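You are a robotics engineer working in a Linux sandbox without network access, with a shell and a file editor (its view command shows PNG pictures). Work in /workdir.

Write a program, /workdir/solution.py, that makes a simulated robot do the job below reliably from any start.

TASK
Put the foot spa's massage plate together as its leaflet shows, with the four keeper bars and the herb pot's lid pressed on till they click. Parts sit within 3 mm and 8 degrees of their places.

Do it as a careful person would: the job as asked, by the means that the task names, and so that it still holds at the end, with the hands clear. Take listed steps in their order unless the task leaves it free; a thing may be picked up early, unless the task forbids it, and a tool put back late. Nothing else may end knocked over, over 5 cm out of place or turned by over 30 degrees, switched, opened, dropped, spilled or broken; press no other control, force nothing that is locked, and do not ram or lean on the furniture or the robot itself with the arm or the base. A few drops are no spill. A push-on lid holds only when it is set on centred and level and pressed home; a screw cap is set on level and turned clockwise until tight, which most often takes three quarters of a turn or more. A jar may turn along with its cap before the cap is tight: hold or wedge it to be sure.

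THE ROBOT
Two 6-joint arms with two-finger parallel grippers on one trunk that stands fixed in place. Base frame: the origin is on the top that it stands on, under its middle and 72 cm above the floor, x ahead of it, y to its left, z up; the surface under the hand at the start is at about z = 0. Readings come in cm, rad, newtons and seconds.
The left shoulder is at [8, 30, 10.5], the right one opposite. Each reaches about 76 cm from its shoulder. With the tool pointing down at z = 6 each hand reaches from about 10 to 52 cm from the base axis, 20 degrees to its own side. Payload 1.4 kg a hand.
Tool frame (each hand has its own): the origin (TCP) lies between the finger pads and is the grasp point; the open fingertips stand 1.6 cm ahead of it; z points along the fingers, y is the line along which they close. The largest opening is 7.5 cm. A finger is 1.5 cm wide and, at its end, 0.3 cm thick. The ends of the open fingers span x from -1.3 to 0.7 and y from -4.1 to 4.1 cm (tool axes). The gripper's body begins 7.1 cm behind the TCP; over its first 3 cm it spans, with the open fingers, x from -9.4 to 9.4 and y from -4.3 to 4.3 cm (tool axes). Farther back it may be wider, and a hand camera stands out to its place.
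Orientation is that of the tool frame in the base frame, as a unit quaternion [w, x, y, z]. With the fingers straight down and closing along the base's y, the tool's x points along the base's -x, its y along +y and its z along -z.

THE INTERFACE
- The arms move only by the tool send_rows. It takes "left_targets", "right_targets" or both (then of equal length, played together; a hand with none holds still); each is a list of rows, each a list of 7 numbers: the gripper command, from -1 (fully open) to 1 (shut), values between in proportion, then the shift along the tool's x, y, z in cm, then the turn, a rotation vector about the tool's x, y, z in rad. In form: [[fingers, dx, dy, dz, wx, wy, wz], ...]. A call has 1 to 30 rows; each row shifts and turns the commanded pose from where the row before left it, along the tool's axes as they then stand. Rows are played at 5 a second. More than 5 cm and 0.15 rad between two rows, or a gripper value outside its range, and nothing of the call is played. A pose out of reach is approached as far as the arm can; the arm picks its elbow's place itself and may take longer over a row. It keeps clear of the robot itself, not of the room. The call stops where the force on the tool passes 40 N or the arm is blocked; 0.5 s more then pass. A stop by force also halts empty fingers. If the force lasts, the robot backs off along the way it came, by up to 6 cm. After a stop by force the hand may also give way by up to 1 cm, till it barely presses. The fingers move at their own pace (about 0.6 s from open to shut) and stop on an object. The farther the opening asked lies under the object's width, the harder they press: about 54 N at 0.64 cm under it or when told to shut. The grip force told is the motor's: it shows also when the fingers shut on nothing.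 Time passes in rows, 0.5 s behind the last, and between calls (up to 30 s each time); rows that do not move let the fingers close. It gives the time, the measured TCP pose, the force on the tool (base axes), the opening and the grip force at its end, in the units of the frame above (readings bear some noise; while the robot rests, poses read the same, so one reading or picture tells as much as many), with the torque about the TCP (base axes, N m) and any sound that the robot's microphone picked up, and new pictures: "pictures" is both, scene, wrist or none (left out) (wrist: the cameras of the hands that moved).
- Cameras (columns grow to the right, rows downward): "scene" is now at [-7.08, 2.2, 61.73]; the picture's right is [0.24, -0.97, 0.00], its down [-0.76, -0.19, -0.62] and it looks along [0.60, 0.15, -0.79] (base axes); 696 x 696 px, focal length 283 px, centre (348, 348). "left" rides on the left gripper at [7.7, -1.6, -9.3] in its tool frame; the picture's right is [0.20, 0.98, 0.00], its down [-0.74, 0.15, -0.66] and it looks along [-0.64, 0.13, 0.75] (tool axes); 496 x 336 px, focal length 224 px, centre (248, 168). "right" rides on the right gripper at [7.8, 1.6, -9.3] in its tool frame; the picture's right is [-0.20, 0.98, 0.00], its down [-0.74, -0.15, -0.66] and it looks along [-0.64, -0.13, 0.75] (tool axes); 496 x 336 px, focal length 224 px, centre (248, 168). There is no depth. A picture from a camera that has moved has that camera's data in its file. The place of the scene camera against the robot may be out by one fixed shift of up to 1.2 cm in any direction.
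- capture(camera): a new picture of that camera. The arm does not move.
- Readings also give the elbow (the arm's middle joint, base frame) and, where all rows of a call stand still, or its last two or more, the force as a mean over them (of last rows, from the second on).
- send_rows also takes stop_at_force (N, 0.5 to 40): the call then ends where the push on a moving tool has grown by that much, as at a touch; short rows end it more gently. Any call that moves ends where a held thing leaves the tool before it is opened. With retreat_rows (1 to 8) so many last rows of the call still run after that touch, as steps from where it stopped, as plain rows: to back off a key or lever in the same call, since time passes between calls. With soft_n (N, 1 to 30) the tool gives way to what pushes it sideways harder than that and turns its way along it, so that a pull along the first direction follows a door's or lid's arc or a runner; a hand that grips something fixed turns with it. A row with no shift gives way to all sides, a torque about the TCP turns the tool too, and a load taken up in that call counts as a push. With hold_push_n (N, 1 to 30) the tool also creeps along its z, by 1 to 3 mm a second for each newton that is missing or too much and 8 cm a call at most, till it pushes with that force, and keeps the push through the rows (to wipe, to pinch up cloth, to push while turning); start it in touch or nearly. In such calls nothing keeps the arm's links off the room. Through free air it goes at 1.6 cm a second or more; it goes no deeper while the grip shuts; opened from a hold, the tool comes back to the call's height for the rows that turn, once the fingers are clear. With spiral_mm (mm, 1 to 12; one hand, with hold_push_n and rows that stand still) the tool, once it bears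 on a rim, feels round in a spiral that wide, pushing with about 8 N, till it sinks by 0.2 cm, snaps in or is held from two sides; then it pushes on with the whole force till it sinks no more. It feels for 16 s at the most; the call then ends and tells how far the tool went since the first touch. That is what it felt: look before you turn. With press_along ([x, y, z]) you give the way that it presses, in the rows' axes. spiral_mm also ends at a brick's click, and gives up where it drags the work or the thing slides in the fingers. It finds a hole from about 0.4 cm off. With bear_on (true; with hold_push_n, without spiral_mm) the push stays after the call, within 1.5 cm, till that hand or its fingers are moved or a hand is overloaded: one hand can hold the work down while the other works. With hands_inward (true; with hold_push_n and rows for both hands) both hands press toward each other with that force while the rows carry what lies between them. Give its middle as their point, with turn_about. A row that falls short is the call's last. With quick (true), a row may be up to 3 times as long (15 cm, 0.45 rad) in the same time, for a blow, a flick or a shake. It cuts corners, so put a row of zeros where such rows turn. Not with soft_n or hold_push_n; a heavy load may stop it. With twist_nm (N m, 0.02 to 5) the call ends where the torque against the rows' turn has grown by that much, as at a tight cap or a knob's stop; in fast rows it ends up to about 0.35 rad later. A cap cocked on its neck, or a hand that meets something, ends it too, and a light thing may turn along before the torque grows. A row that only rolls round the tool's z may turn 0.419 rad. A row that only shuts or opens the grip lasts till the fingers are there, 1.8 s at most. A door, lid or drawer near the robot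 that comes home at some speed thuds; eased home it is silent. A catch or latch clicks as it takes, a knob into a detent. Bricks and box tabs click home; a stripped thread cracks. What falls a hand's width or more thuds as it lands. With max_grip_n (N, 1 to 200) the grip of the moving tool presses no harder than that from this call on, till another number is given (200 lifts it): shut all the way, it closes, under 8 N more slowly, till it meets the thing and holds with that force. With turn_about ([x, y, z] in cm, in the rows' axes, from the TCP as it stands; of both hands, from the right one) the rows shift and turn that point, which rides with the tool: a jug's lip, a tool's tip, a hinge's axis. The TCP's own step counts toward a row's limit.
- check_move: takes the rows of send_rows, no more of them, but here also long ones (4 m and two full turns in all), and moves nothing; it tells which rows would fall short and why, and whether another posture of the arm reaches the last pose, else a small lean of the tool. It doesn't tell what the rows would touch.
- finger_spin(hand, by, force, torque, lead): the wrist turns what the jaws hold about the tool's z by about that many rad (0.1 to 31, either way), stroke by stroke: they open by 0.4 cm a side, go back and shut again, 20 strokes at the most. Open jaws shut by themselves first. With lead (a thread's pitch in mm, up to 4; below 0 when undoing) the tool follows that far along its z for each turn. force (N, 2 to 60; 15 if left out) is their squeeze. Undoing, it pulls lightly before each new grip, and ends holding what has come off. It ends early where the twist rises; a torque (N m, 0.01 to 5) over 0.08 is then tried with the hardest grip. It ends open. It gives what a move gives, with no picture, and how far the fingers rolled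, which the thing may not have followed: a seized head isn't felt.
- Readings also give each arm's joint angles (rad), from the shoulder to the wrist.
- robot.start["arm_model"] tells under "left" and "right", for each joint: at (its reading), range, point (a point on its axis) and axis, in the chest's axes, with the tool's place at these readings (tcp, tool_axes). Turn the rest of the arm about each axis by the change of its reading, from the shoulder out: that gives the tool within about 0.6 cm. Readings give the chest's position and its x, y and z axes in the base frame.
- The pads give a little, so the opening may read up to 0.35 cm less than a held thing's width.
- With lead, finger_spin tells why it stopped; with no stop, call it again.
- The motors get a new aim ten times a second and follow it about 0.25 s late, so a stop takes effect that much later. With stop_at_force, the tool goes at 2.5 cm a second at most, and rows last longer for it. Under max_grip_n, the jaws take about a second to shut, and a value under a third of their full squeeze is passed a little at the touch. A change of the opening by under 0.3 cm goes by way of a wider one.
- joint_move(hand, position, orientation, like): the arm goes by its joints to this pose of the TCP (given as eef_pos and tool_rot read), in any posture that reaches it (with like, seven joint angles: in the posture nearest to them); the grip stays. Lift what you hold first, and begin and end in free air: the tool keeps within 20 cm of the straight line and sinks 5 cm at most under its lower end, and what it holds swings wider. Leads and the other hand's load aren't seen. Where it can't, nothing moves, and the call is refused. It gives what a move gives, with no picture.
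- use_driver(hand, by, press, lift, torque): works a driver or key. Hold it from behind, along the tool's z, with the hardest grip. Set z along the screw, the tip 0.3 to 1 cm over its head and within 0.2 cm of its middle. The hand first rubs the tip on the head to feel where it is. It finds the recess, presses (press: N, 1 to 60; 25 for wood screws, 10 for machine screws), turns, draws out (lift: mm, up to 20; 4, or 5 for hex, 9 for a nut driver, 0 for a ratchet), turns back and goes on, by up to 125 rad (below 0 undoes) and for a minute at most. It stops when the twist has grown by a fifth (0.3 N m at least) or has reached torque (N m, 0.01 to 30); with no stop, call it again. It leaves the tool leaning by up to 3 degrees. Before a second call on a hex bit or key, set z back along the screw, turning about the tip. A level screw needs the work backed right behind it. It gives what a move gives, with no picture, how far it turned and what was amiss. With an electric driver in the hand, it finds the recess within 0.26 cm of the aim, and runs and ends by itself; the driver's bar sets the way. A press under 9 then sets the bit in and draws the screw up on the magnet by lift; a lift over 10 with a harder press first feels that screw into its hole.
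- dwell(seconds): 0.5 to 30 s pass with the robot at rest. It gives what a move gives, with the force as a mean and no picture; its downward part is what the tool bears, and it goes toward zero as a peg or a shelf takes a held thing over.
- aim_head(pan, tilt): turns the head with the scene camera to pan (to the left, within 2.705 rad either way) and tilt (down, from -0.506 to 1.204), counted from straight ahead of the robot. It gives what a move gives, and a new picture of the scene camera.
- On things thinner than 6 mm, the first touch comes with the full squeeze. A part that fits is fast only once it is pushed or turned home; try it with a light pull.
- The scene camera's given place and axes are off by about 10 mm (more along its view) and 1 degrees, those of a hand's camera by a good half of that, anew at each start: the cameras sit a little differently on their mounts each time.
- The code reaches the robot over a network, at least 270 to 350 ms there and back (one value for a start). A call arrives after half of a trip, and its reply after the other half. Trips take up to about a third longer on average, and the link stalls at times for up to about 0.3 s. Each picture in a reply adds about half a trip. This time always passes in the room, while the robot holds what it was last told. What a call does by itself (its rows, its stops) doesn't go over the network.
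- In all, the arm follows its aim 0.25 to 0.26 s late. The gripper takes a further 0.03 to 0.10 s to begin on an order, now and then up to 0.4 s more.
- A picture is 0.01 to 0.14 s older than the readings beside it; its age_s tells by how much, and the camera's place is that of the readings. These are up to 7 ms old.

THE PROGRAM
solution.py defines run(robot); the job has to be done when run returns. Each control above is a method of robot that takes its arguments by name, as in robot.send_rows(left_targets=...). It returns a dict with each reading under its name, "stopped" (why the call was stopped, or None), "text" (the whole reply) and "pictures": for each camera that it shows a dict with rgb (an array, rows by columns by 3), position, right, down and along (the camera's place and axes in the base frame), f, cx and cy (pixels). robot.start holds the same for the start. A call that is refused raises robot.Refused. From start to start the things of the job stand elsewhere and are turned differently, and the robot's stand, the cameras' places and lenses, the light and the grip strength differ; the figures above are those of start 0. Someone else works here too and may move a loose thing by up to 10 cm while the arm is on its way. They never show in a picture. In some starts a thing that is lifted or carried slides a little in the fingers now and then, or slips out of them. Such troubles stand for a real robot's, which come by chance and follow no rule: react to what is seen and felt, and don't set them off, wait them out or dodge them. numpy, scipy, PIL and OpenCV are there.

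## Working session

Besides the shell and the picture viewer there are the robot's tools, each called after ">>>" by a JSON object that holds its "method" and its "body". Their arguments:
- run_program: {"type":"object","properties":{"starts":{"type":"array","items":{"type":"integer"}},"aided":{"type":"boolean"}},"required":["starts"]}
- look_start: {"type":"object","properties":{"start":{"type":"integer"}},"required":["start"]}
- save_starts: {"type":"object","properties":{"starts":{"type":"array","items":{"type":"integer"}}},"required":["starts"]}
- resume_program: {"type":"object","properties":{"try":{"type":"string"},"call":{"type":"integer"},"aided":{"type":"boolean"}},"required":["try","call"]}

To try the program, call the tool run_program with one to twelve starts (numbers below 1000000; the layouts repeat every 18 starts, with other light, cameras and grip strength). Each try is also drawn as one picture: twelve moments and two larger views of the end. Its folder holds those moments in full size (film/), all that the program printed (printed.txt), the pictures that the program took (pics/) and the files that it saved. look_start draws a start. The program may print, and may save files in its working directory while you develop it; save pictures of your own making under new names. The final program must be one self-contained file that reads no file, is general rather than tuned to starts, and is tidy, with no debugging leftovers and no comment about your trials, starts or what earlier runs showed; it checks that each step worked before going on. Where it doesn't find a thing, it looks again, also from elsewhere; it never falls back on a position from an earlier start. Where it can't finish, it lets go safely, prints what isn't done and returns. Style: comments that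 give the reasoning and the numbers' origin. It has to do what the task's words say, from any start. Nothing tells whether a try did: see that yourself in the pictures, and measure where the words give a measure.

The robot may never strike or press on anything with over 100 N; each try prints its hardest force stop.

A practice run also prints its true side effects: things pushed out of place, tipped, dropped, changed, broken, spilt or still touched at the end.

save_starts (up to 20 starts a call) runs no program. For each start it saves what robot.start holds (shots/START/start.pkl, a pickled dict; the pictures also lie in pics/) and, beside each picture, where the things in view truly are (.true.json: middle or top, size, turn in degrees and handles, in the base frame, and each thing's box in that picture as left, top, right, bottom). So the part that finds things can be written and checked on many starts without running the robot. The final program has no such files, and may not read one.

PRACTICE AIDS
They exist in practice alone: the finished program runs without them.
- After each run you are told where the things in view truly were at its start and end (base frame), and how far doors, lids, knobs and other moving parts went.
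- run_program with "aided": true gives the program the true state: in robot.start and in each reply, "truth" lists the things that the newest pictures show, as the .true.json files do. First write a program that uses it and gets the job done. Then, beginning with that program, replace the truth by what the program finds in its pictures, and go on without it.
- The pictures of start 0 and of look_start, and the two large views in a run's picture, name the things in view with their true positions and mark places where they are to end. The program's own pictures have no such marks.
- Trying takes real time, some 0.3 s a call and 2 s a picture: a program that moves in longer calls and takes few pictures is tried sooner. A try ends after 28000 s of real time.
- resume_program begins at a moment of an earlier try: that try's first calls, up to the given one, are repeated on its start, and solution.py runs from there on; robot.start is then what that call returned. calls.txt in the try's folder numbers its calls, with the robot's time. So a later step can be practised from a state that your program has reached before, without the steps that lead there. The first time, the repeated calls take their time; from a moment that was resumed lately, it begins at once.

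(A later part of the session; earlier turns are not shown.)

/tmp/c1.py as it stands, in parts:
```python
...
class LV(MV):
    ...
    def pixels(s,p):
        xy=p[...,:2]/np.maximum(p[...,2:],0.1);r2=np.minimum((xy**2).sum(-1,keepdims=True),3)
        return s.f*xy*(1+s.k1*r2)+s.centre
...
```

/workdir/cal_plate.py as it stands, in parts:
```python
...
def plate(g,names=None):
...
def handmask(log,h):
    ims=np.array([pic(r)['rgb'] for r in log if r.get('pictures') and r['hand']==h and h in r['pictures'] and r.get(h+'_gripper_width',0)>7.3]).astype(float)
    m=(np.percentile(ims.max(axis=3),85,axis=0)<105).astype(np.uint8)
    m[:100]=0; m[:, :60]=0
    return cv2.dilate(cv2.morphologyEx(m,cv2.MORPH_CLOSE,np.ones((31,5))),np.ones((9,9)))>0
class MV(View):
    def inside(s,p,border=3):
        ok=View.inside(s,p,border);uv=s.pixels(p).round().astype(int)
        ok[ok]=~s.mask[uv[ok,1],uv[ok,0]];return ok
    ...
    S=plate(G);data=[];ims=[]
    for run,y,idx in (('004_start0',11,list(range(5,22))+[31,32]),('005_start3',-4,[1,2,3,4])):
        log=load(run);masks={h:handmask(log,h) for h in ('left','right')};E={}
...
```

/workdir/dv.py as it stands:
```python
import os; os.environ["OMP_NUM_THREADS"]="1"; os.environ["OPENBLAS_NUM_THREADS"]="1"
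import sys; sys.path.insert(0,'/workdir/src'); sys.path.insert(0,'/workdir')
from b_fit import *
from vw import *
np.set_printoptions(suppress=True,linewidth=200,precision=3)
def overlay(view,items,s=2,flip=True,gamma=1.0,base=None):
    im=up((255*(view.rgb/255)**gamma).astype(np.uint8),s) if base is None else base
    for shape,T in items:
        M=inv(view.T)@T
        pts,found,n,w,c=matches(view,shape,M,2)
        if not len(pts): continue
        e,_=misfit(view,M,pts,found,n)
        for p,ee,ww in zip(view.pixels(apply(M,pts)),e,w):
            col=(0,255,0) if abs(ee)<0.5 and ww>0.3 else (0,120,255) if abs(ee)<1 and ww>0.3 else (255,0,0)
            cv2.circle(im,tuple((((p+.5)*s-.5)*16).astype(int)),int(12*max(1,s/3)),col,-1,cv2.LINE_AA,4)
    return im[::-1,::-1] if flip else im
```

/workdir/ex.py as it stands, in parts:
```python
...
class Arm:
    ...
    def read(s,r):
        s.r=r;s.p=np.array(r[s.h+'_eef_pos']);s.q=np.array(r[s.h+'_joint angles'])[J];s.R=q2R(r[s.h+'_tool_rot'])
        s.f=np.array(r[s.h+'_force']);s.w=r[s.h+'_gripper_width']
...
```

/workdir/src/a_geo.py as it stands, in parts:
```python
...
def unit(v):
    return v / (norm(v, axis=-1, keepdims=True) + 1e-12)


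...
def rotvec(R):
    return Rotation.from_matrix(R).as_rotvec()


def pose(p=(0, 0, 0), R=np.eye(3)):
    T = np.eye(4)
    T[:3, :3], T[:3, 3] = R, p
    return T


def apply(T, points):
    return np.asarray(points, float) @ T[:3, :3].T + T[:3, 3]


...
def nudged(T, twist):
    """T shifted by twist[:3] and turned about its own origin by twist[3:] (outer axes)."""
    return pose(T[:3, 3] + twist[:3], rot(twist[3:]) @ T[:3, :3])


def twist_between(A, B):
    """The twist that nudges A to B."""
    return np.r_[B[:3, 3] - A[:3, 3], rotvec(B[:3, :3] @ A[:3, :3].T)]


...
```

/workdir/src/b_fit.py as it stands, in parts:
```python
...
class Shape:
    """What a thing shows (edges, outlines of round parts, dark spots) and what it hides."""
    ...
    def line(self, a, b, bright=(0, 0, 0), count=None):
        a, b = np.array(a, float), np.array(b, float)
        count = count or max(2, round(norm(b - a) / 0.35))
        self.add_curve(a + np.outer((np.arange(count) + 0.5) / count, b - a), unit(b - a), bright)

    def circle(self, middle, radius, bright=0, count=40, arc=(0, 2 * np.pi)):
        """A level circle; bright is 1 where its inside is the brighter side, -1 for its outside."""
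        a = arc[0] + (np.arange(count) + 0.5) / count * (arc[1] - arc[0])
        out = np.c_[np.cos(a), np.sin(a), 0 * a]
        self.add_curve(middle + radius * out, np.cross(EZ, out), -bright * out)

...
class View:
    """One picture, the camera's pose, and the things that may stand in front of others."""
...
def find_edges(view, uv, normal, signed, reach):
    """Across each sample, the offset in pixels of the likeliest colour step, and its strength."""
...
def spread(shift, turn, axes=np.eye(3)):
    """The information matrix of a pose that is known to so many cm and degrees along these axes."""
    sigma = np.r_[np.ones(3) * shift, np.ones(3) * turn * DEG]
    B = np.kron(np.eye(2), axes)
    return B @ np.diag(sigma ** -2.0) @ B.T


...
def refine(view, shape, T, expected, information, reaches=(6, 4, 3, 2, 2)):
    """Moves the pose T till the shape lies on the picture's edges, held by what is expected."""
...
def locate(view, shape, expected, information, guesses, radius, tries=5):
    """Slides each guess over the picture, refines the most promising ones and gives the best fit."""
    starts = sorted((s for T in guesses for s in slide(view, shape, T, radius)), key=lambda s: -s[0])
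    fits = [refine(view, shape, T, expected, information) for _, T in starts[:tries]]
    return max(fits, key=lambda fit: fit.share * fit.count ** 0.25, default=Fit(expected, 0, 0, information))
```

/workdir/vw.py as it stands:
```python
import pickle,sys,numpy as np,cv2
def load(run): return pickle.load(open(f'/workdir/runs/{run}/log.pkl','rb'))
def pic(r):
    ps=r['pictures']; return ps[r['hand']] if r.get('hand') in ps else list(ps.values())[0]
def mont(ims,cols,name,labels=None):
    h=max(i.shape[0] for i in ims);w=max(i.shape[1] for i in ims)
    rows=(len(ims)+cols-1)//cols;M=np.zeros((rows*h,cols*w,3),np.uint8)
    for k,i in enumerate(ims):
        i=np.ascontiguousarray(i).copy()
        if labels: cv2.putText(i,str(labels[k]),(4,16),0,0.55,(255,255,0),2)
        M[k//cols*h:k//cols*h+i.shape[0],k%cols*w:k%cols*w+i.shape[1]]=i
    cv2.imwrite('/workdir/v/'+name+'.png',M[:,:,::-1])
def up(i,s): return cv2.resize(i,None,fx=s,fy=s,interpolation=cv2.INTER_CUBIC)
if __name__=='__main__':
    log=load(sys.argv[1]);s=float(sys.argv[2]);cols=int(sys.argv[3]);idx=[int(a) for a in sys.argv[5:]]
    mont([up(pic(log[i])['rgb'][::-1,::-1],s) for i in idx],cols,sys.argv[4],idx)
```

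View /workdir/v/a.png

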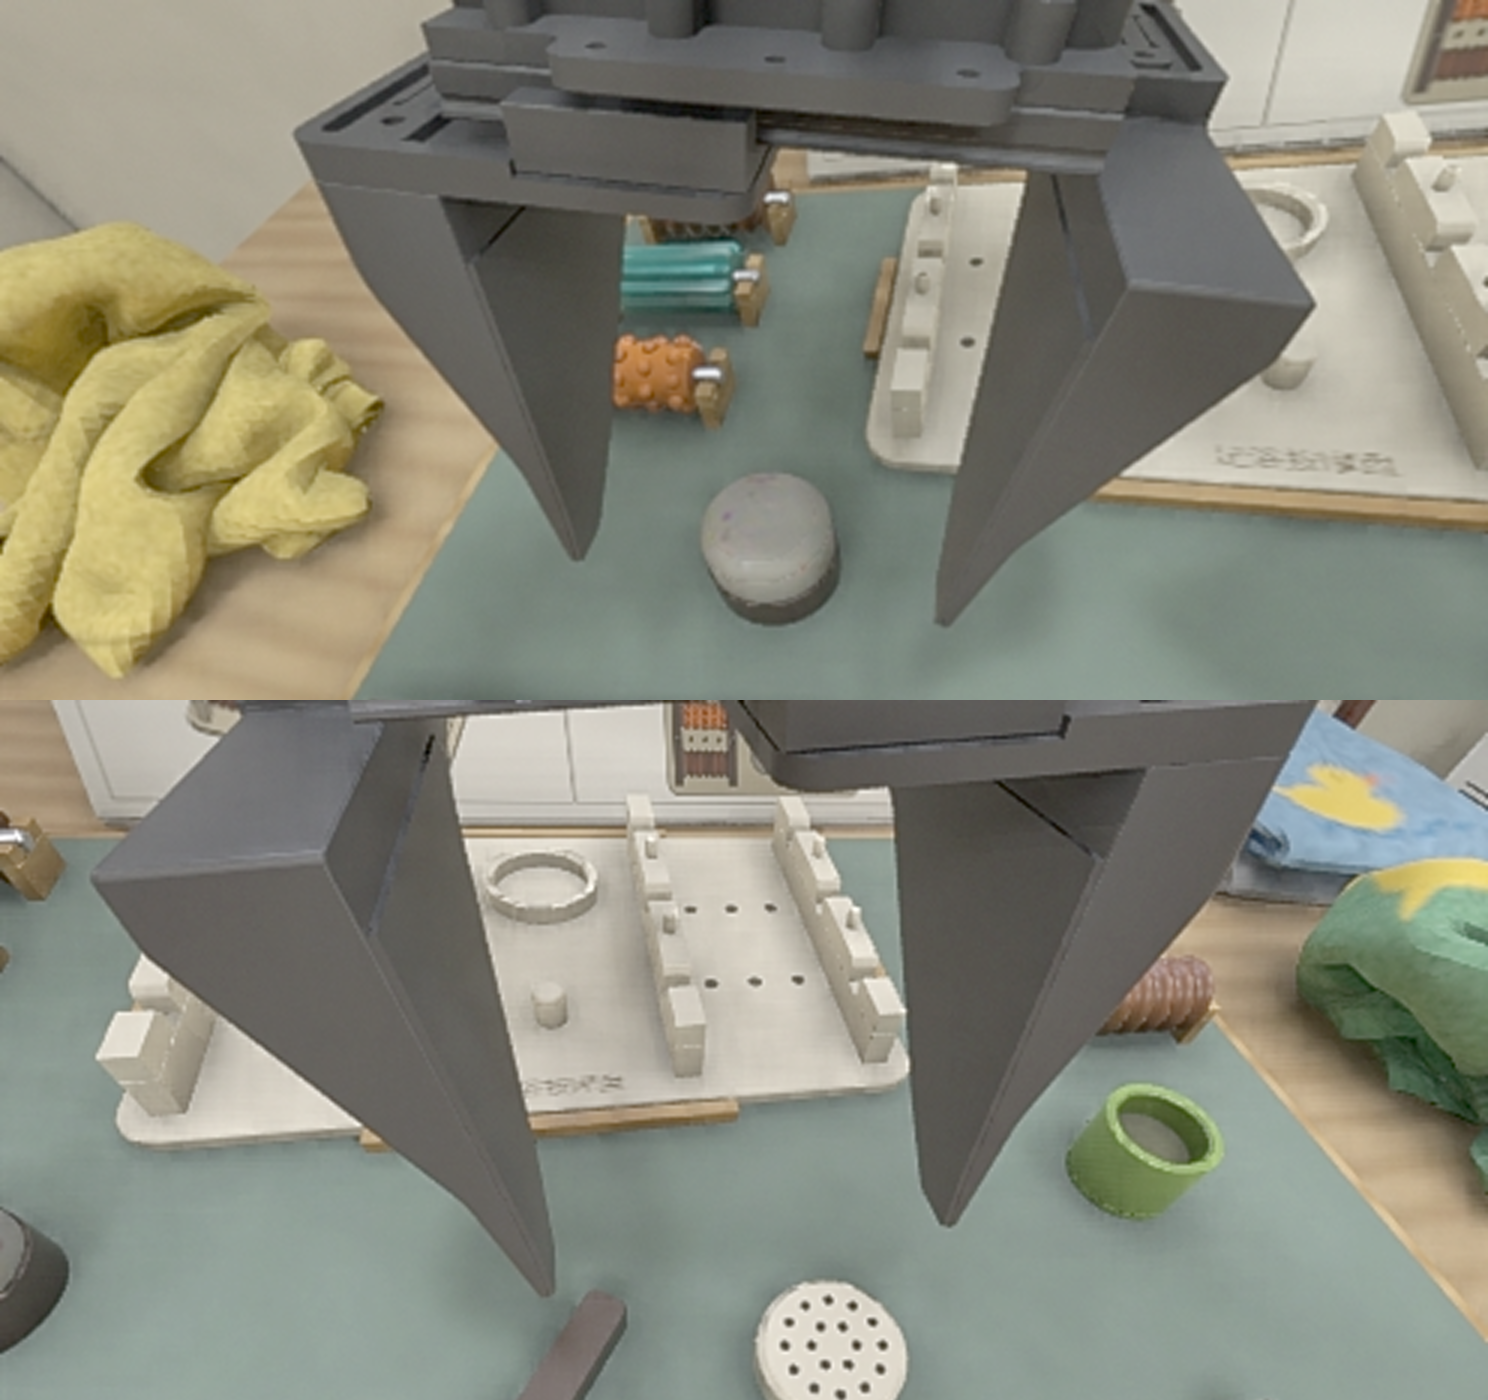

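View /workdir/v/b.png

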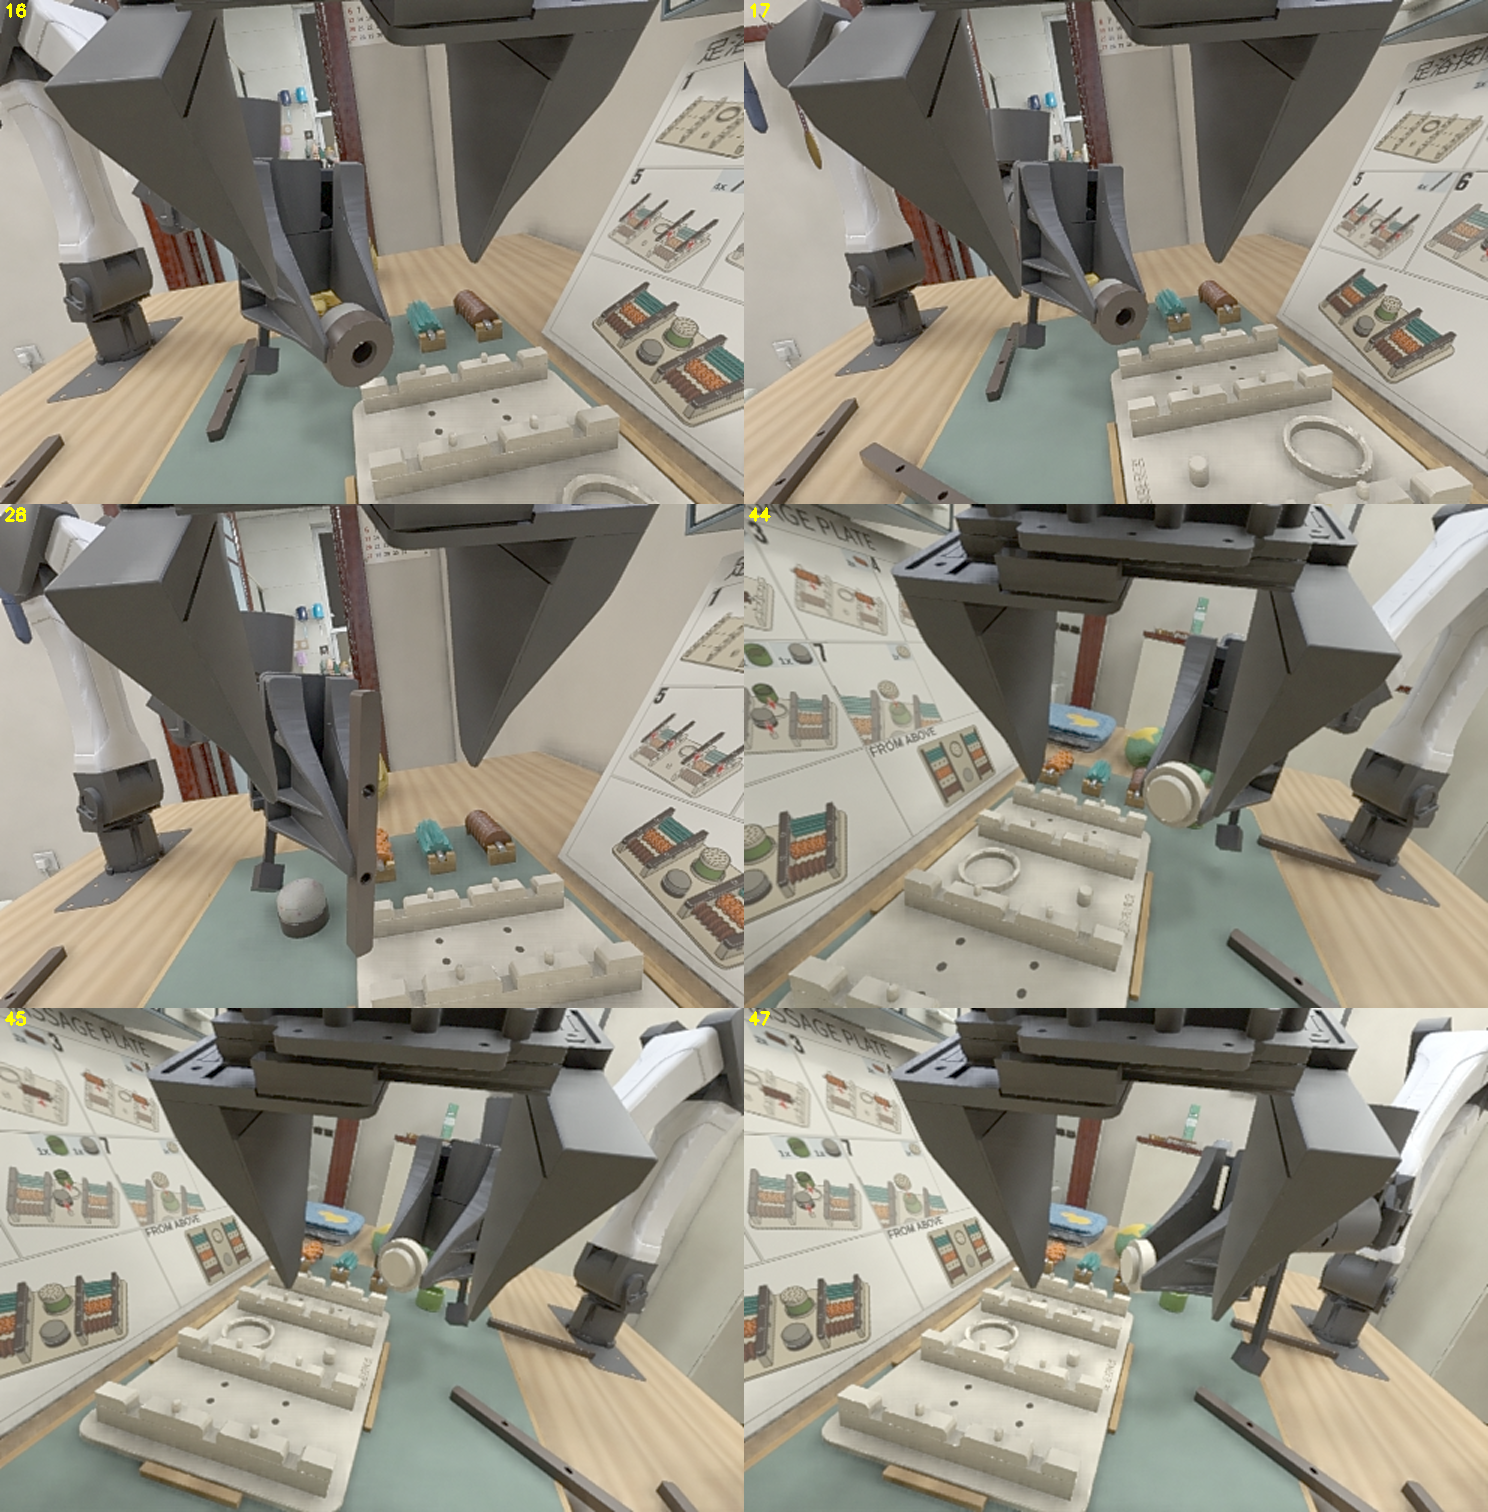

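```bash
cd /workdir; cat > cal_finger.py <<'E'
from dv import *; from kin import q2R
from scipy.optimize import least_squares
from scipy.sparse import lil_matrix
V=dict(tip=(0.32,0.15,1.6),kink=(0.01,0.85,-0.65),sh=(0.34,2.3,-5.1),base=(0.34,2.3,-6.05),tipf=(-0.87,0.0,1.7),f1=(-1.6,0,-0.8),f2=(-3.5,0,-3.0),f3=(-7,0,-5.0),tipi=(0.3,0,1.6),pad=(0.25,0.4,-5.15))
names=list(V)
SEG=[('tip','kink',8),('kink','sh',14),('sh','base',3),('tipi','tipf',3),('tipf','f1',7),('f1','f2',7),('f2','f3',6),('tipi','pad',14)]
items=[]
for s in range(18):
    st=pickle.load(open(f'shots/{s}/start.pkl','rb'))
    for h in ('left','right'):
        v=View(st['pictures'][h]);X=inv(pose(st[h+'_eef_pos'],q2R(st[h+'_tool_rot'])))@v.told
        items.append(dict(v=v,h=h,key=(s,h),w=7.5,X0=X))
for run,s,idx in (('005_start3',3,[1,3,9,22,54,55,56,57,58,61,62,63,64,65,37]),('004_start0',0,[6,12,23,25,27,33,35,37])):
    log=load(run)
    for i in idx:
        r=log[i];h=r['hand'];w=r[h+'_gripper_width'];print(i,w,end='; ')
        items.append(dict(v=View(pic(r)),h=h,key=(s,h),w=round(w/1.875)*1.875))
keys=sorted({I['key'] for I in items})
X0={}
for h in ('left','right'):
    Xs=[I['X0'] for I in items if I['h']==h and 'X0' in I];X0[h]=nudged(Xs[0],np.mean([twist_between(Xs[0],X) for X in Xs],0));print(h,X0[h],rotvec(X0[h][:3,:3]))
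def samples(Vv,w):
    P=[];D=[];C=[]
    for sg in (1,-1):
        for k,(a,b,n) in enumerate(SEG):
            A,B=[(Vv[c]+[0,w/2,0])*[1,sg,1] for c in (a,b)];t=(np.arange(n)+.5)/n
            P.append(A+np.outer(t,B-A));D.append(np.tile(unit(B-A),(n,1)));C+=[k]*n
    return np.vstack(P),np.vstack(D),np.array(C)
nv=3*len(names)
def unpack(x): return dict(zip(names,x[:nv].reshape(-1,3))),{k:nudged(X0[k[1]],x[nv+6*i:nv+6*i+6]) for i,k in enumerate(keys)}
xv0=np.array([V[n] for n in names],float).ravel()
x=np.r_[xv0,np.zeros(6*len(keys))]
def match(I,Vv,X,reach):
    P,D,C=samples(Vv,I['w']);v=I['v'];M=inv(X)
    uv=v.pixels(apply(M,P));al=v.pixels(apply(M,P+.01*D))-uv;n=unit(al)[:,::-1]*[1,-1]
    off,s=find_edges(v,uv,n,np.zeros(len(uv)),reach);w=np.clip((s-.01)/.04,0,1)*v.inside(apply(M,P))
    if I['w']<3: w[(C>=3)&(C<7)]=0
    I['m']=(uv+np.where(w>0,off,0)[:,None]*n,n,w,C)
def err(I,Vv,X):
    P=samples(Vv,I['w'])[0];f,n,w,C=I['m'];return ((I['v'].pixels(apply(inv(X),P))-f)*n).sum(1)
# coarse init per key
Vv,_=unpack(x)
for i,k in enumerate(keys):
    I=[I for I in items if I['key']==k][0];v=I['v'];S=Shape()
    for sg in (1,-1):
        for a,b,n in SEG[:2]+SEG[3:6]: S.line(*[(Vv[c]+[0,3.75,0])*[1,sg,1] for c in (a,b)],count=n)
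    v.T=X0[k[1]];gs=[pose(v.T[:3,2]*d) for d in (-1.2,-.8,-.4,0,.4,.8,1.2)]
    f=locate(v,S,np.eye(4),spread(.7,1),gs,45,7);X=inv(f.T)@v.T;x[nv+6*i:nv+6*i+6]=twist_between(X0[k[1]],X)
for reach in (5,4,3,2,2,2):
    Vv,Xs=unpack(x)
    for I in items: match(I,Vv,Xs[I['key']],reach)
    for it in range(2):
        def res(x,only=None):
            Vv,Xs=unpack(x);return [err(I,Vv,Xs[I['key']]) for I in items]
        e0=res(x);W=np.concatenate([I['m'][2]/(1+(e/(.3*reach))**2)**2 for I,e in zip(items,e0)]);e=np.concatenate(e0);Jm=np.zeros((len(e),len(x)));n1=len(e0[0])
        for j in range(nv):
            d=np.zeros(len(x));d[j]=1e-4;Jm[:,j]=(np.concatenate(res(x+d))-e)/1e-4
        for j in range(6):
            d=np.zeros(len(x));d[nv+j::6]=1e-5;col=(np.concatenate(res(x+d))-e)/1e-5
            for m,I in enumerate(items): Jm[m*n1:(m+1)*n1,nv+6*keys.index(I['key'])+j]=col[m*n1:(m+1)*n1]
        pr=np.r_[np.ones(nv)/0.5**2,np.tile([1/.4**2]*3+[1/(.5*DEG)**2]*3,len(keys))]*0.1
        for nme in ('f1','f2','f3','tipf','tipi'): pr[3*names.index(nme)+1]=10
        mu=np.r_[xv0,np.zeros(6*len(keys))]
        x=x-np.linalg.solve(Jm.T@(W[:,None]*Jm)+np.diag(pr),Jm.T@(W*e)+pr*(x-mu))
    print(reach,np.sqrt((W*e*e).sum()/W.sum()),np.mean(np.abs(e)<1))
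Vv,Xs=unpack(x)
for n in names: print(n,Vv[n])
t=x[nv:].reshape(-1,6)*[1,1,1,57.3,57.3,57.3];print(t.mean(0),t.std(0))
for k,a in zip(keys,t): print(k,a,round(norm(a[:3]),2),round(norm(a[3:]),2))
C=np.concatenate([I['m'][3] for I in items]);w=np.concatenate([I['m'][2] for I in items])
for k,sg in enumerate(SEG): g=(C==k)&(w>.3);print(sg,g.sum(),np.mean(np.abs(e[g])<.7).round(2),e[g&(np.abs(e)<1.5)].std().round(2))
ims=[]
for I in [items[j] for j in (0,3,9,14,40,42,44,45,47)]:
    v=I['v'];im=up(v.rgb.astype(np.uint8),2);P=samples(Vv,I['w'])[0]
    for p,ee,ww in zip(v.pixels(apply(inv(Xs[I['key']]),P)),err(I,Vv,Xs[I['key']]),I['m'][2]): cv2.circle(im,tuple((((p+.5)*2-.5)*16).astype(int)),20,(0,255,0) if abs(ee)<.6 and ww>.3 else (255,0,0),-1,cv2.LINE_AA,4)
    ims.append(im[::-1,::-1][:480,100:900])
mont(ims,2,'a');pickle.dump((Vv,Xs,X0),open('fing.pkl','wb'))
E
time python3 cal_finger.py
```

```text
1 7.47; 3 7.47; 9 7.47; 22 7.46; 54 7.52; 55 5.64; 56 3.75; 57 1.93; 58 0.02; 61 7.47; 62 5.68; 63 3.83; 64 1.94; 65 0.0; 37 7.51; 6 7.46; 12 7.46; 23 7.46; 25 7.46; 27 7.46; 33 7.5; 35 7.5; 37 7.5; left [[ 0.204 -0.738 -0.643  7.746]
 [ 0.979  0.154  0.134 -1.613]
 [ 0.    -0.657  0.754 -9.412]
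 [ 0.     0.     0.     1.   ]] [-0.6   -0.488  1.303]
right [[-0.203 -0.738 -0.643  7.766]
 [ 0.979 -0.153 -0.134  1.617]
 [ 0.    -0.657  0.754 -9.399]
 [ 0.     0.     0.     1.   ]] [-0.515 -0.633  1.69 ]
5 0.5939163087651838 0.6500820120284309
4 0.42524151788425063 0.7714598141060689
3 0.27022708058965367 0.8932476763258611
2 0.17584034514412228 0.9337069436850738
2 0.16187687500066553 0.94313832695462
2 0.16063085881159 0.9428649535265172
tip [0.474 0.32  1.636]
kink [ 0.491  0.8   -1.109]
sh [ 0.472  2.385 -4.842]
base [ 0.168  2.722 -5.94 ]
tipf [-0.636  0.053  1.64 ]
f1 [-1.925  0.058  0.236]
f2 [-5.413  0.306 -3.567]
f3 [-6.295 -0.081 -5.021]
tipi [ 0.48  -0.018  1.463]
pad [ 0.522  0.36  -5.113]
[ 0.004 -0.055 -0.004 -0.01  -0.     0.071] [0.511 0.381 0.579 0.356 0.295 0.357]
(0, 'left') [-0.446 -0.178  0.767  0.733  0.056 -0.238] 0.91 0.77
(0, 'right') [ 0.13  -0.302 -1.153 -0.076  0.215 -0.497] 1.2 0.55
(1, 'left') [-0.136  0.344 -0.554  0.117 -0.394 -0.037] 0.67 0.41
(1, 'right') [-0.491  0.366 -0.114  0.463  0.232  0.175] 0.62 0.55
(2, 'left') [-0.162 -0.156  0.327  0.233 -0.2    0.097] 0.4 0.32
(2, 'right') [-0.573 -0.243  0.586 -0.293  0.236  0.085] 0.85 0.39
(3, 'left') [ 0.604  0.279 -0.9    0.385 -0.322  0.076] 1.12 0.51
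(3, 'right') [ 0.086  0.094  0.555 -0.413  0.296  0.026] 0.57 0.51
(4, 'left') [-0.161 -0.992  0.057  0.218  0.273 -0.025] 1.01 0.35
(4, 'right') [ 0.477  0.191  0.038  0.018 -0.145 -0.144] 0.52 0.21
(5, 'left') [-1.103  0.631  0.512 -0.239 -0.302  0.882] 1.37 0.96
(5, 'right') [ 0.724  0.181 -0.603  0.137 -0.141  0.529] 0.96 0.56
(6, 'left') [ 0.452  0.097 -0.625  0.776 -0.082  0.521] 0.78 0.94
(6, 'right') [ 0.157  0.067 -0.258  0.501  0.092 -0.367] 0.31 0.63
(7, 'left') [ 0.202 -0.164 -0.157  0.211  0.261  0.5  ] 0.3 0.6
(7, 'right') [-0.526 -0.39   0.341 -0.279 -0.276 -0.368] 0.74 0.54
(8, 'left') [ 0.118  0.314 -0.209 -0.869  0.388 -0.172] 0.4 0.97
(8, 'right') [ 0.662 -0.098 -0.383  0.468 -0.35  -0.528] 0.77 0.79
(9, 'left') [ 0.686  0.494  0.364 -0.157  0.001 -0.103] 0.92 0.19
(9, 'right') [-0.5   -0.784  0.818 -0.232  0.202  0.336] 1.24 0.46
(10, 'left') [-0.201 -0.506 -0.552  0.133 -0.396  0.226] 0.78 0.47
(10, 'right') [-0.398 -0.847 -0.32  -0.02   0.238 -0.087] 0.99 0.25
(11, 'left') [ 0.338  0.324  0.263 -0.068 -0.181 -0.441] 0.54 0.48
(11, 'right') [-0.022  0.366  1.516 -0.457 -0.074  0.778] 1.56 0.91
(12, 'left') [ 0.173  0.419  0.374 -0.247  0.17   0.217] 0.59 0.37
(12, 'right') [-0.725 -0.066  0.539 -0.65  -0.039  0.158] 0.91 0.67
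(13, 'left') [-0.237  0.061 -0.016  0.24   0.822  0.366] 0.25 0.93
(13, 'right') [-0.448  0.153 -0.21  -0.437  0.27   0.018] 0.52 0.51
(14, 'left') [ 1.211 -0.22  -0.357 -0.148 -0.235  0.674] 1.28 0.73
(14, 'right') [ 0.839  0.04  -1.069 -0.064 -0.048 -0.226] 1.36 0.24
(15, 'left') [ 0.277 -0.525 -0.448 -0.075  0.18   0.507] 0.74 0.54
(15, 'right') [ 0.112 -0.425  0.078 -0.073  0.026 -0.254] 0.45 0.27
(16, 'left') [-0.648  0.245  0.403  0.244 -0.869  0.044] 0.8 0.9
(16, 'right') [-0.151 -0.326 -0.263 -0.018 -0.107 -0.219] 0.45 0.24
(17, 'left') [-0.64  -0.163  0.945 -0.099  0.034  0.309] 1.15 0.33
(17, 'right') [ 0.482 -0.274 -0.44  -0.325  0.154 -0.257] 0.71 0.44
('tip', 'kink', 8) 926 0.98 0.19
('kink', 'sh', 14) 1630 0.97 0.23
('sh', 'base', 3) 279 0.67 0.55
('tipi', 'tipf', 3) 330 0.96 0.3
('tipf', 'f1', 7) 767 0.98 0.19
('f1', 'f2', 7) 770 0.99 0.2
('f2', 'f3', 6) 299 0.53 0.73
('tipi', 'pad', 14) 1376 0.86 0.4
real	0m32.581s
user	0m30.740s
sys	0m1.623s
```

View /workdir/v/a.png

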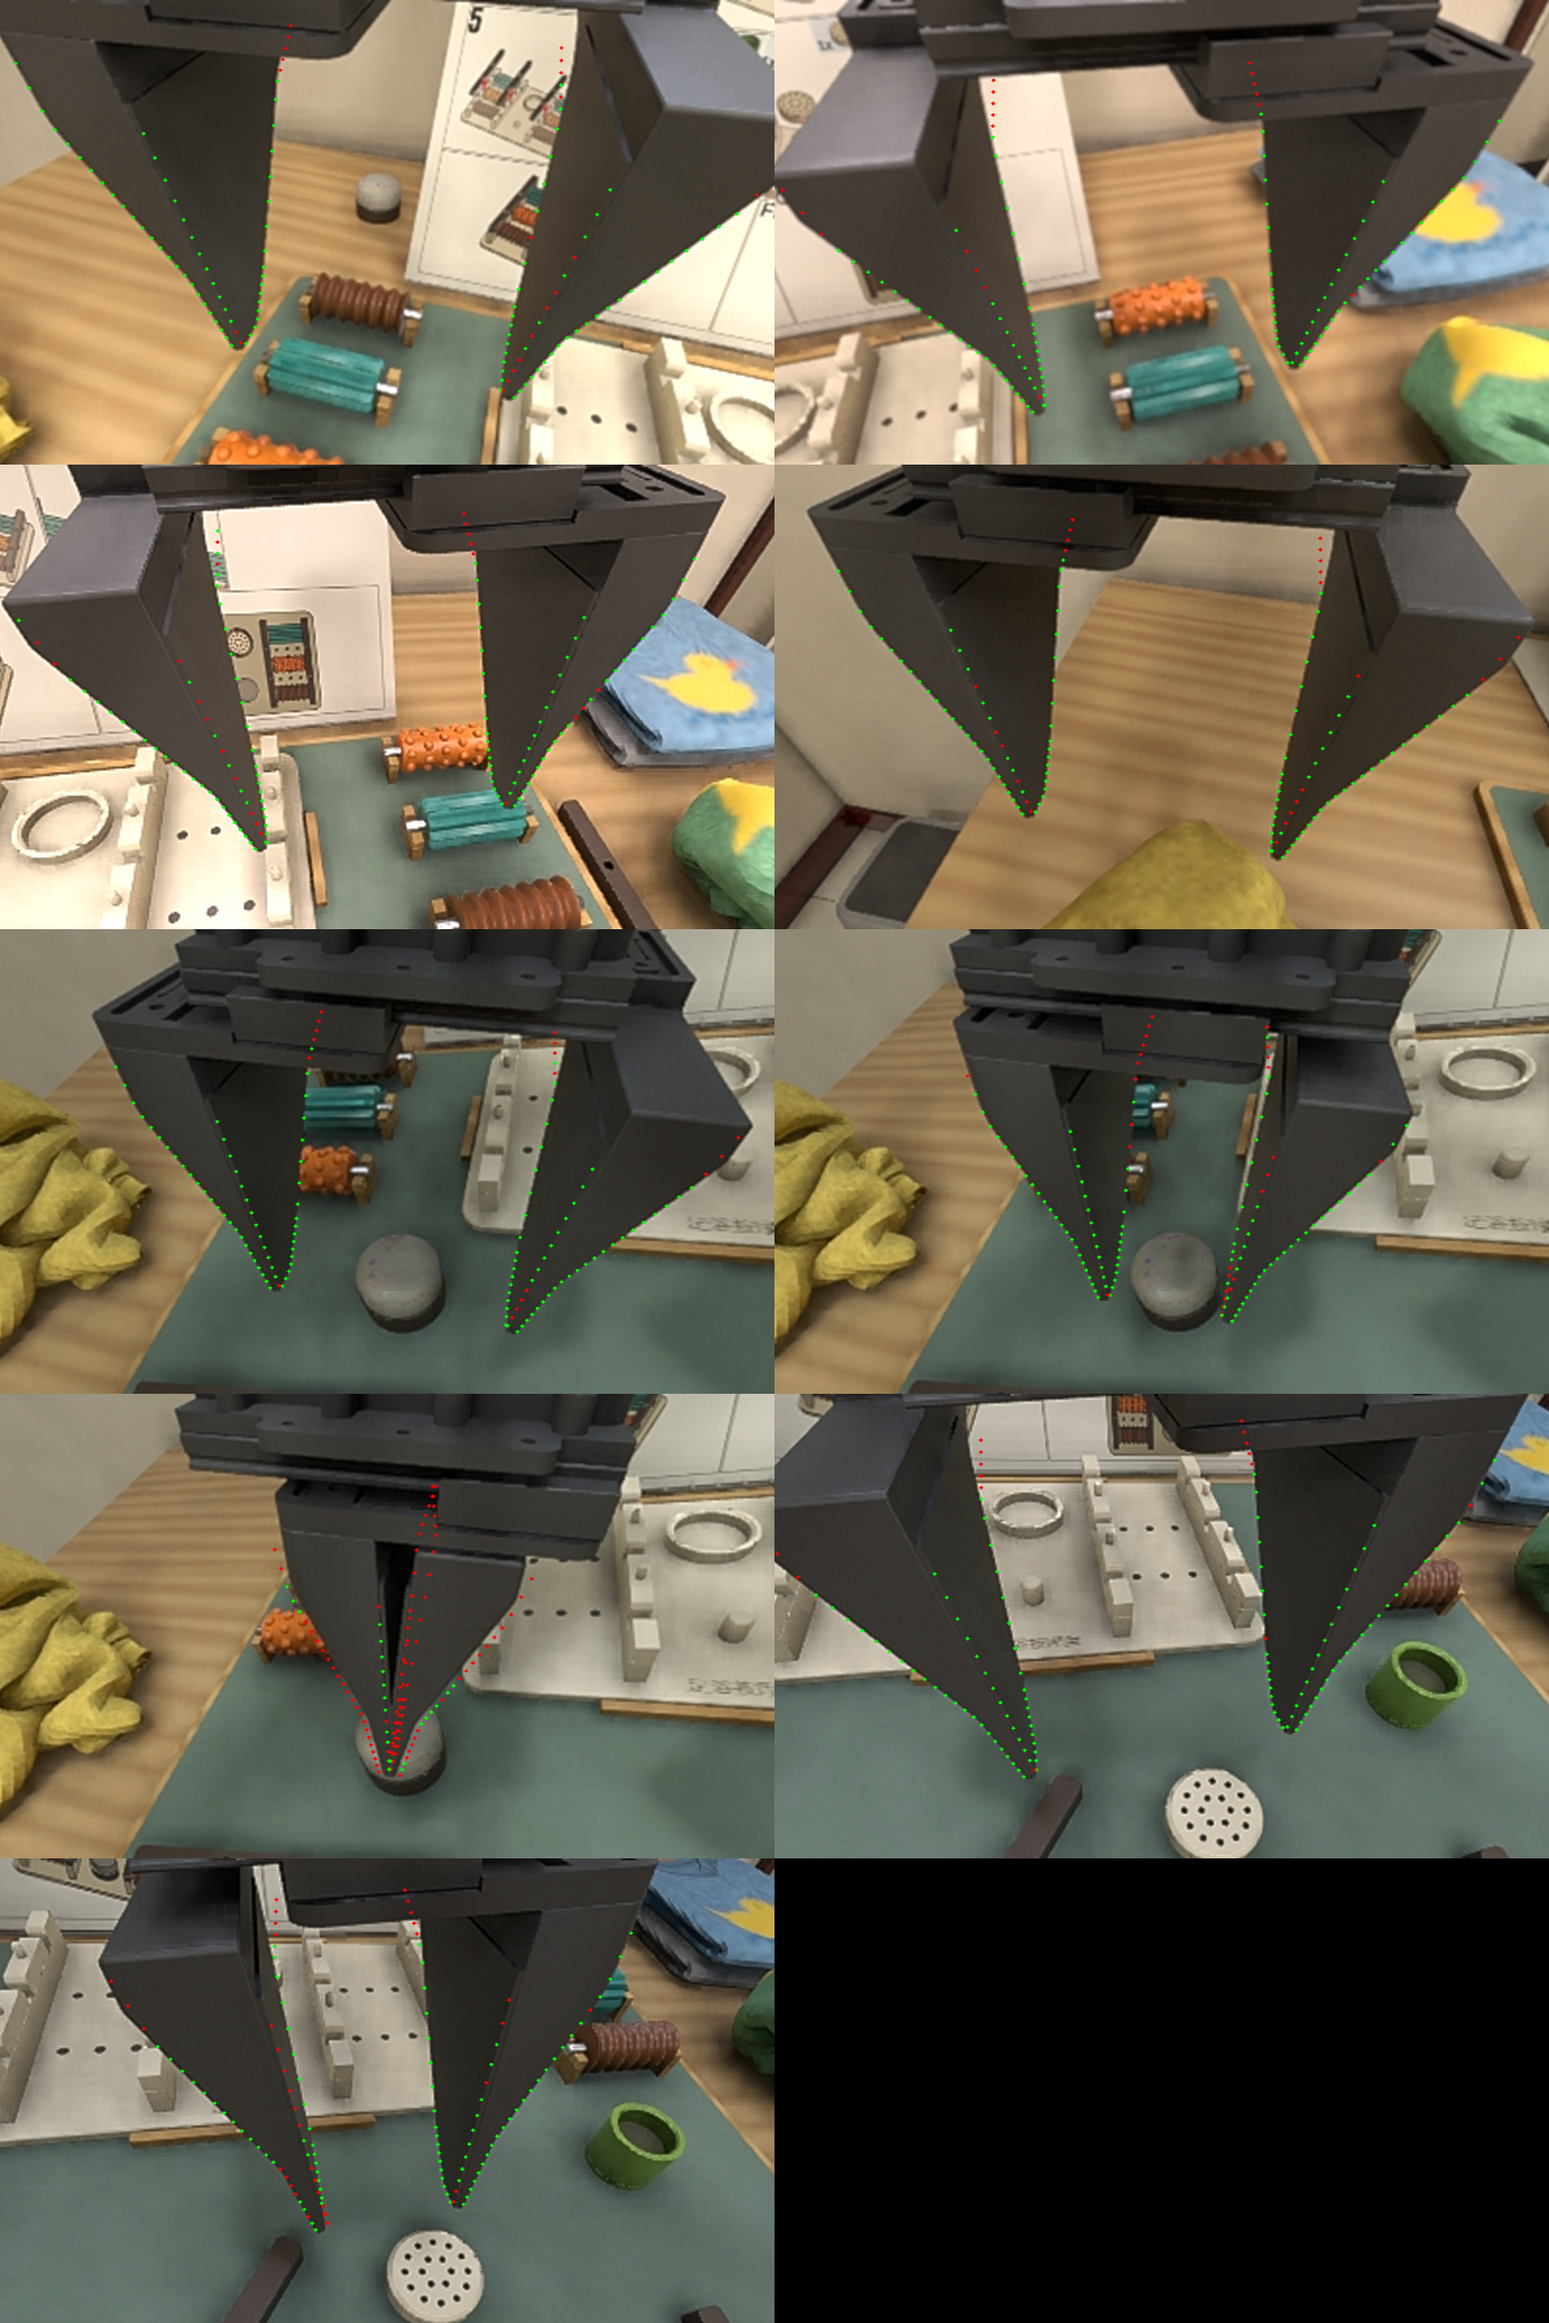

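```bash
cd /workdir; cat > em0.py <<'E'
from dv import *; from kin import Kin,J,q2R
import cal_plate as cp
from cal_plate import MV
from scipy.optimize import least_squares
Vv,Xs,X0=pickle.load(open('fing.pkl','rb'));cal=pickle.load(open('cal0.pkl','rb'))
S=cp.plate(cp.G);log=load('004_start0');st=pickle.load(open('shots/0/start.pkl','rb'));K=Kin(st,'left');X=Xs[0,'left']
D=[]
for run,i,T,mask,P in cal:
    if run!='004_start0' or log[i]['hand']!='left': continue
    v=MV(pic(log[i]),T);v.mask=mask;f=refine(v,S,P,P,spread(3,8),(2,2));q=np.array(log[i]['left_joint angles'])[J]
    D.append([i,v,q,P@inv(f.T)@T,f.share])
def model(x,q): return pose(*K.fk(q+x[:6]))@X
for rnd in range(3):
    G=[d for d in D if d[4]>.72]
    res=lambda x:np.r_[np.concatenate([twist_between(model(x,d[2])@inv(X),d[3]@inv(X))/([.1]*3+[.3*DEG]*3) for d in G]),x[:6]/.05]
    x=least_squares(res,np.zeros(6),loss='soft_l1').x
    for d in D:
        v=d[1];v.T=model(x,d[2]);f=locate(v,S,P0:=pose((45.3,11,.9)),spread(1,2),[P0],12,2)
        if f.share>d[4]-.02: d[3],d[4]=P0@inv(f.T)@v.T,f.share
print(x*57.3)
for i,v,q,T,s in D:
    print(i,round(s,2),q.round(2),(twist_between(pose(*K.fk(q)),T@inv(X))*[1,1,1,57.3,57.3,57.3]).round(2),(twist_between(model(x,q)@inv(X),T@inv(X))*[1,1,1,57.3,57.3,57.3]).round(2))
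E
python3 em0.py
```

```text
[ 1.079 -4.075  6.099 -5.757  0.92   4.426]
5 0.8 [0.24 0.63 1.12 1.3  1.57 0.23] [-0.15 -0.24 -0.03 -0.82 -4.03  3.77] [-0.08  0.6  -0.1  -0.23 -0.29  0.34]
6 0.85 [0.4  0.65 1.08 1.24 1.57 0.39] [-0.4  -0.63  0.14 -1.65 -3.57  3.29] [-0.26  0.24 -0.11 -0.16 -0.13 -0.16]
7 0.78 [0.56 0.64 1.11 1.05 1.56 0.39] [-0.65 -0.76  0.37 -2.58 -3.04  3.1 ] [-0.27  0.11 -0.17  0.09 -0.32 -0.27]
8 0.8 [0.62 0.64 1.13 1.18 1.56 0.44] [-0.42 -0.8   0.12 -2.42 -3.29  3.48] [-0.06  0.   -0.16 -0.16 -0.33  0.04]
9 0.81 [0.48 0.56 1.29 1.29 1.57 0.47] [-0.27 -0.71 -0.18 -1.33 -3.9   3.58] [ 0.06 -0.06 -0.01 -0.22 -0.23  0.2 ]
10 0.8 [0.29 0.43 1.49 1.24 1.57 0.31] [-0.2  -0.46 -0.14 -0.68 -3.98  3.77] [ 0.18  0.14  0.28 -0.35 -0.14  0.4 ]
11 0.87 [ 0.36  0.49  1.35  1.22  1.59 -1.2 ] [-0.56 -0.25  0.08 -1.28 -3.68  3.92] [ 0.03  0.18  0.06 -0.32  0.05  0.49]
12 0.86 [ 0.35  0.52  1.36  1.01  1.59 -1.22] [-0.61 -0.31  0.51 -1.96 -3.42  3.38] [ 0.05  0.19  0.21 -0.3   0.05 -0.05]
13 0.87 [ 0.43  0.31  1.64  1.09  1.59 -1.15] [-0.51 -0.25  0.09 -1.66 -3.65  3.72] [ 0.28 -0.02  0.36 -0.35 -0.04  0.28]
14 0.86 [ 0.61  0.47  1.41  1.16  1.58 -0.98] [-0.74 -0.64 -0.   -2.07 -3.41  3.33] [-0.02 -0.34  0.04 -0.12 -0.1  -0.1 ]
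15 0.85 [ 0.54  0.56  1.28  1.13  1.58 -1.02] [-0.71 -0.51  0.23 -1.94 -3.28  3.57] [-0.05 -0.07  0.03  0.04 -0.01  0.13]
16 0.82 [ 0.5   0.57  1.3   0.94  1.59 -1.07] [-0.83 -0.52  0.39 -2.29 -2.83  3.09] [-0.1  -0.02 -0.05  0.22  0.2  -0.3 ]
17 0.87 [ 0.63  0.67  1.15  0.89  1.6  -0.96] [-0.91 -0.55  0.42 -2.75 -2.43  3.05] [-0.17  0.03 -0.27  0.48  0.02 -0.23]
18 0.9 [ 0.68  0.59  1.27  0.93  1.6  -0.9 ] [-0.78 -0.58  0.24 -2.62 -2.41  3.28] [ 0.02 -0.14 -0.22  0.49  0.07 -0.08]
19 0.9 [ 0.75  0.59  1.23  1.13  1.59 -0.83] [-0.72 -0.65  0.07 -2.53 -2.98  3.6 ] [-0.01 -0.24 -0.17  0.18 -0.22  0.17]
20 0.89 [ 0.58  0.34  1.4   0.99  1.61 -0.99] [-0.85 -0.52  0.47 -2.62 -2.53  3.43] [-0.06 -0.16  0.35  0.46  0.15  0.14]
21 0.83 [ 0.42  0.49  1.18  1.2   1.59 -0.47] [-0.54 -0.59  0.28 -1.94 -3.72  3.24] [-0.1   0.12  0.15  0.06 -0.39 -0.17]
```

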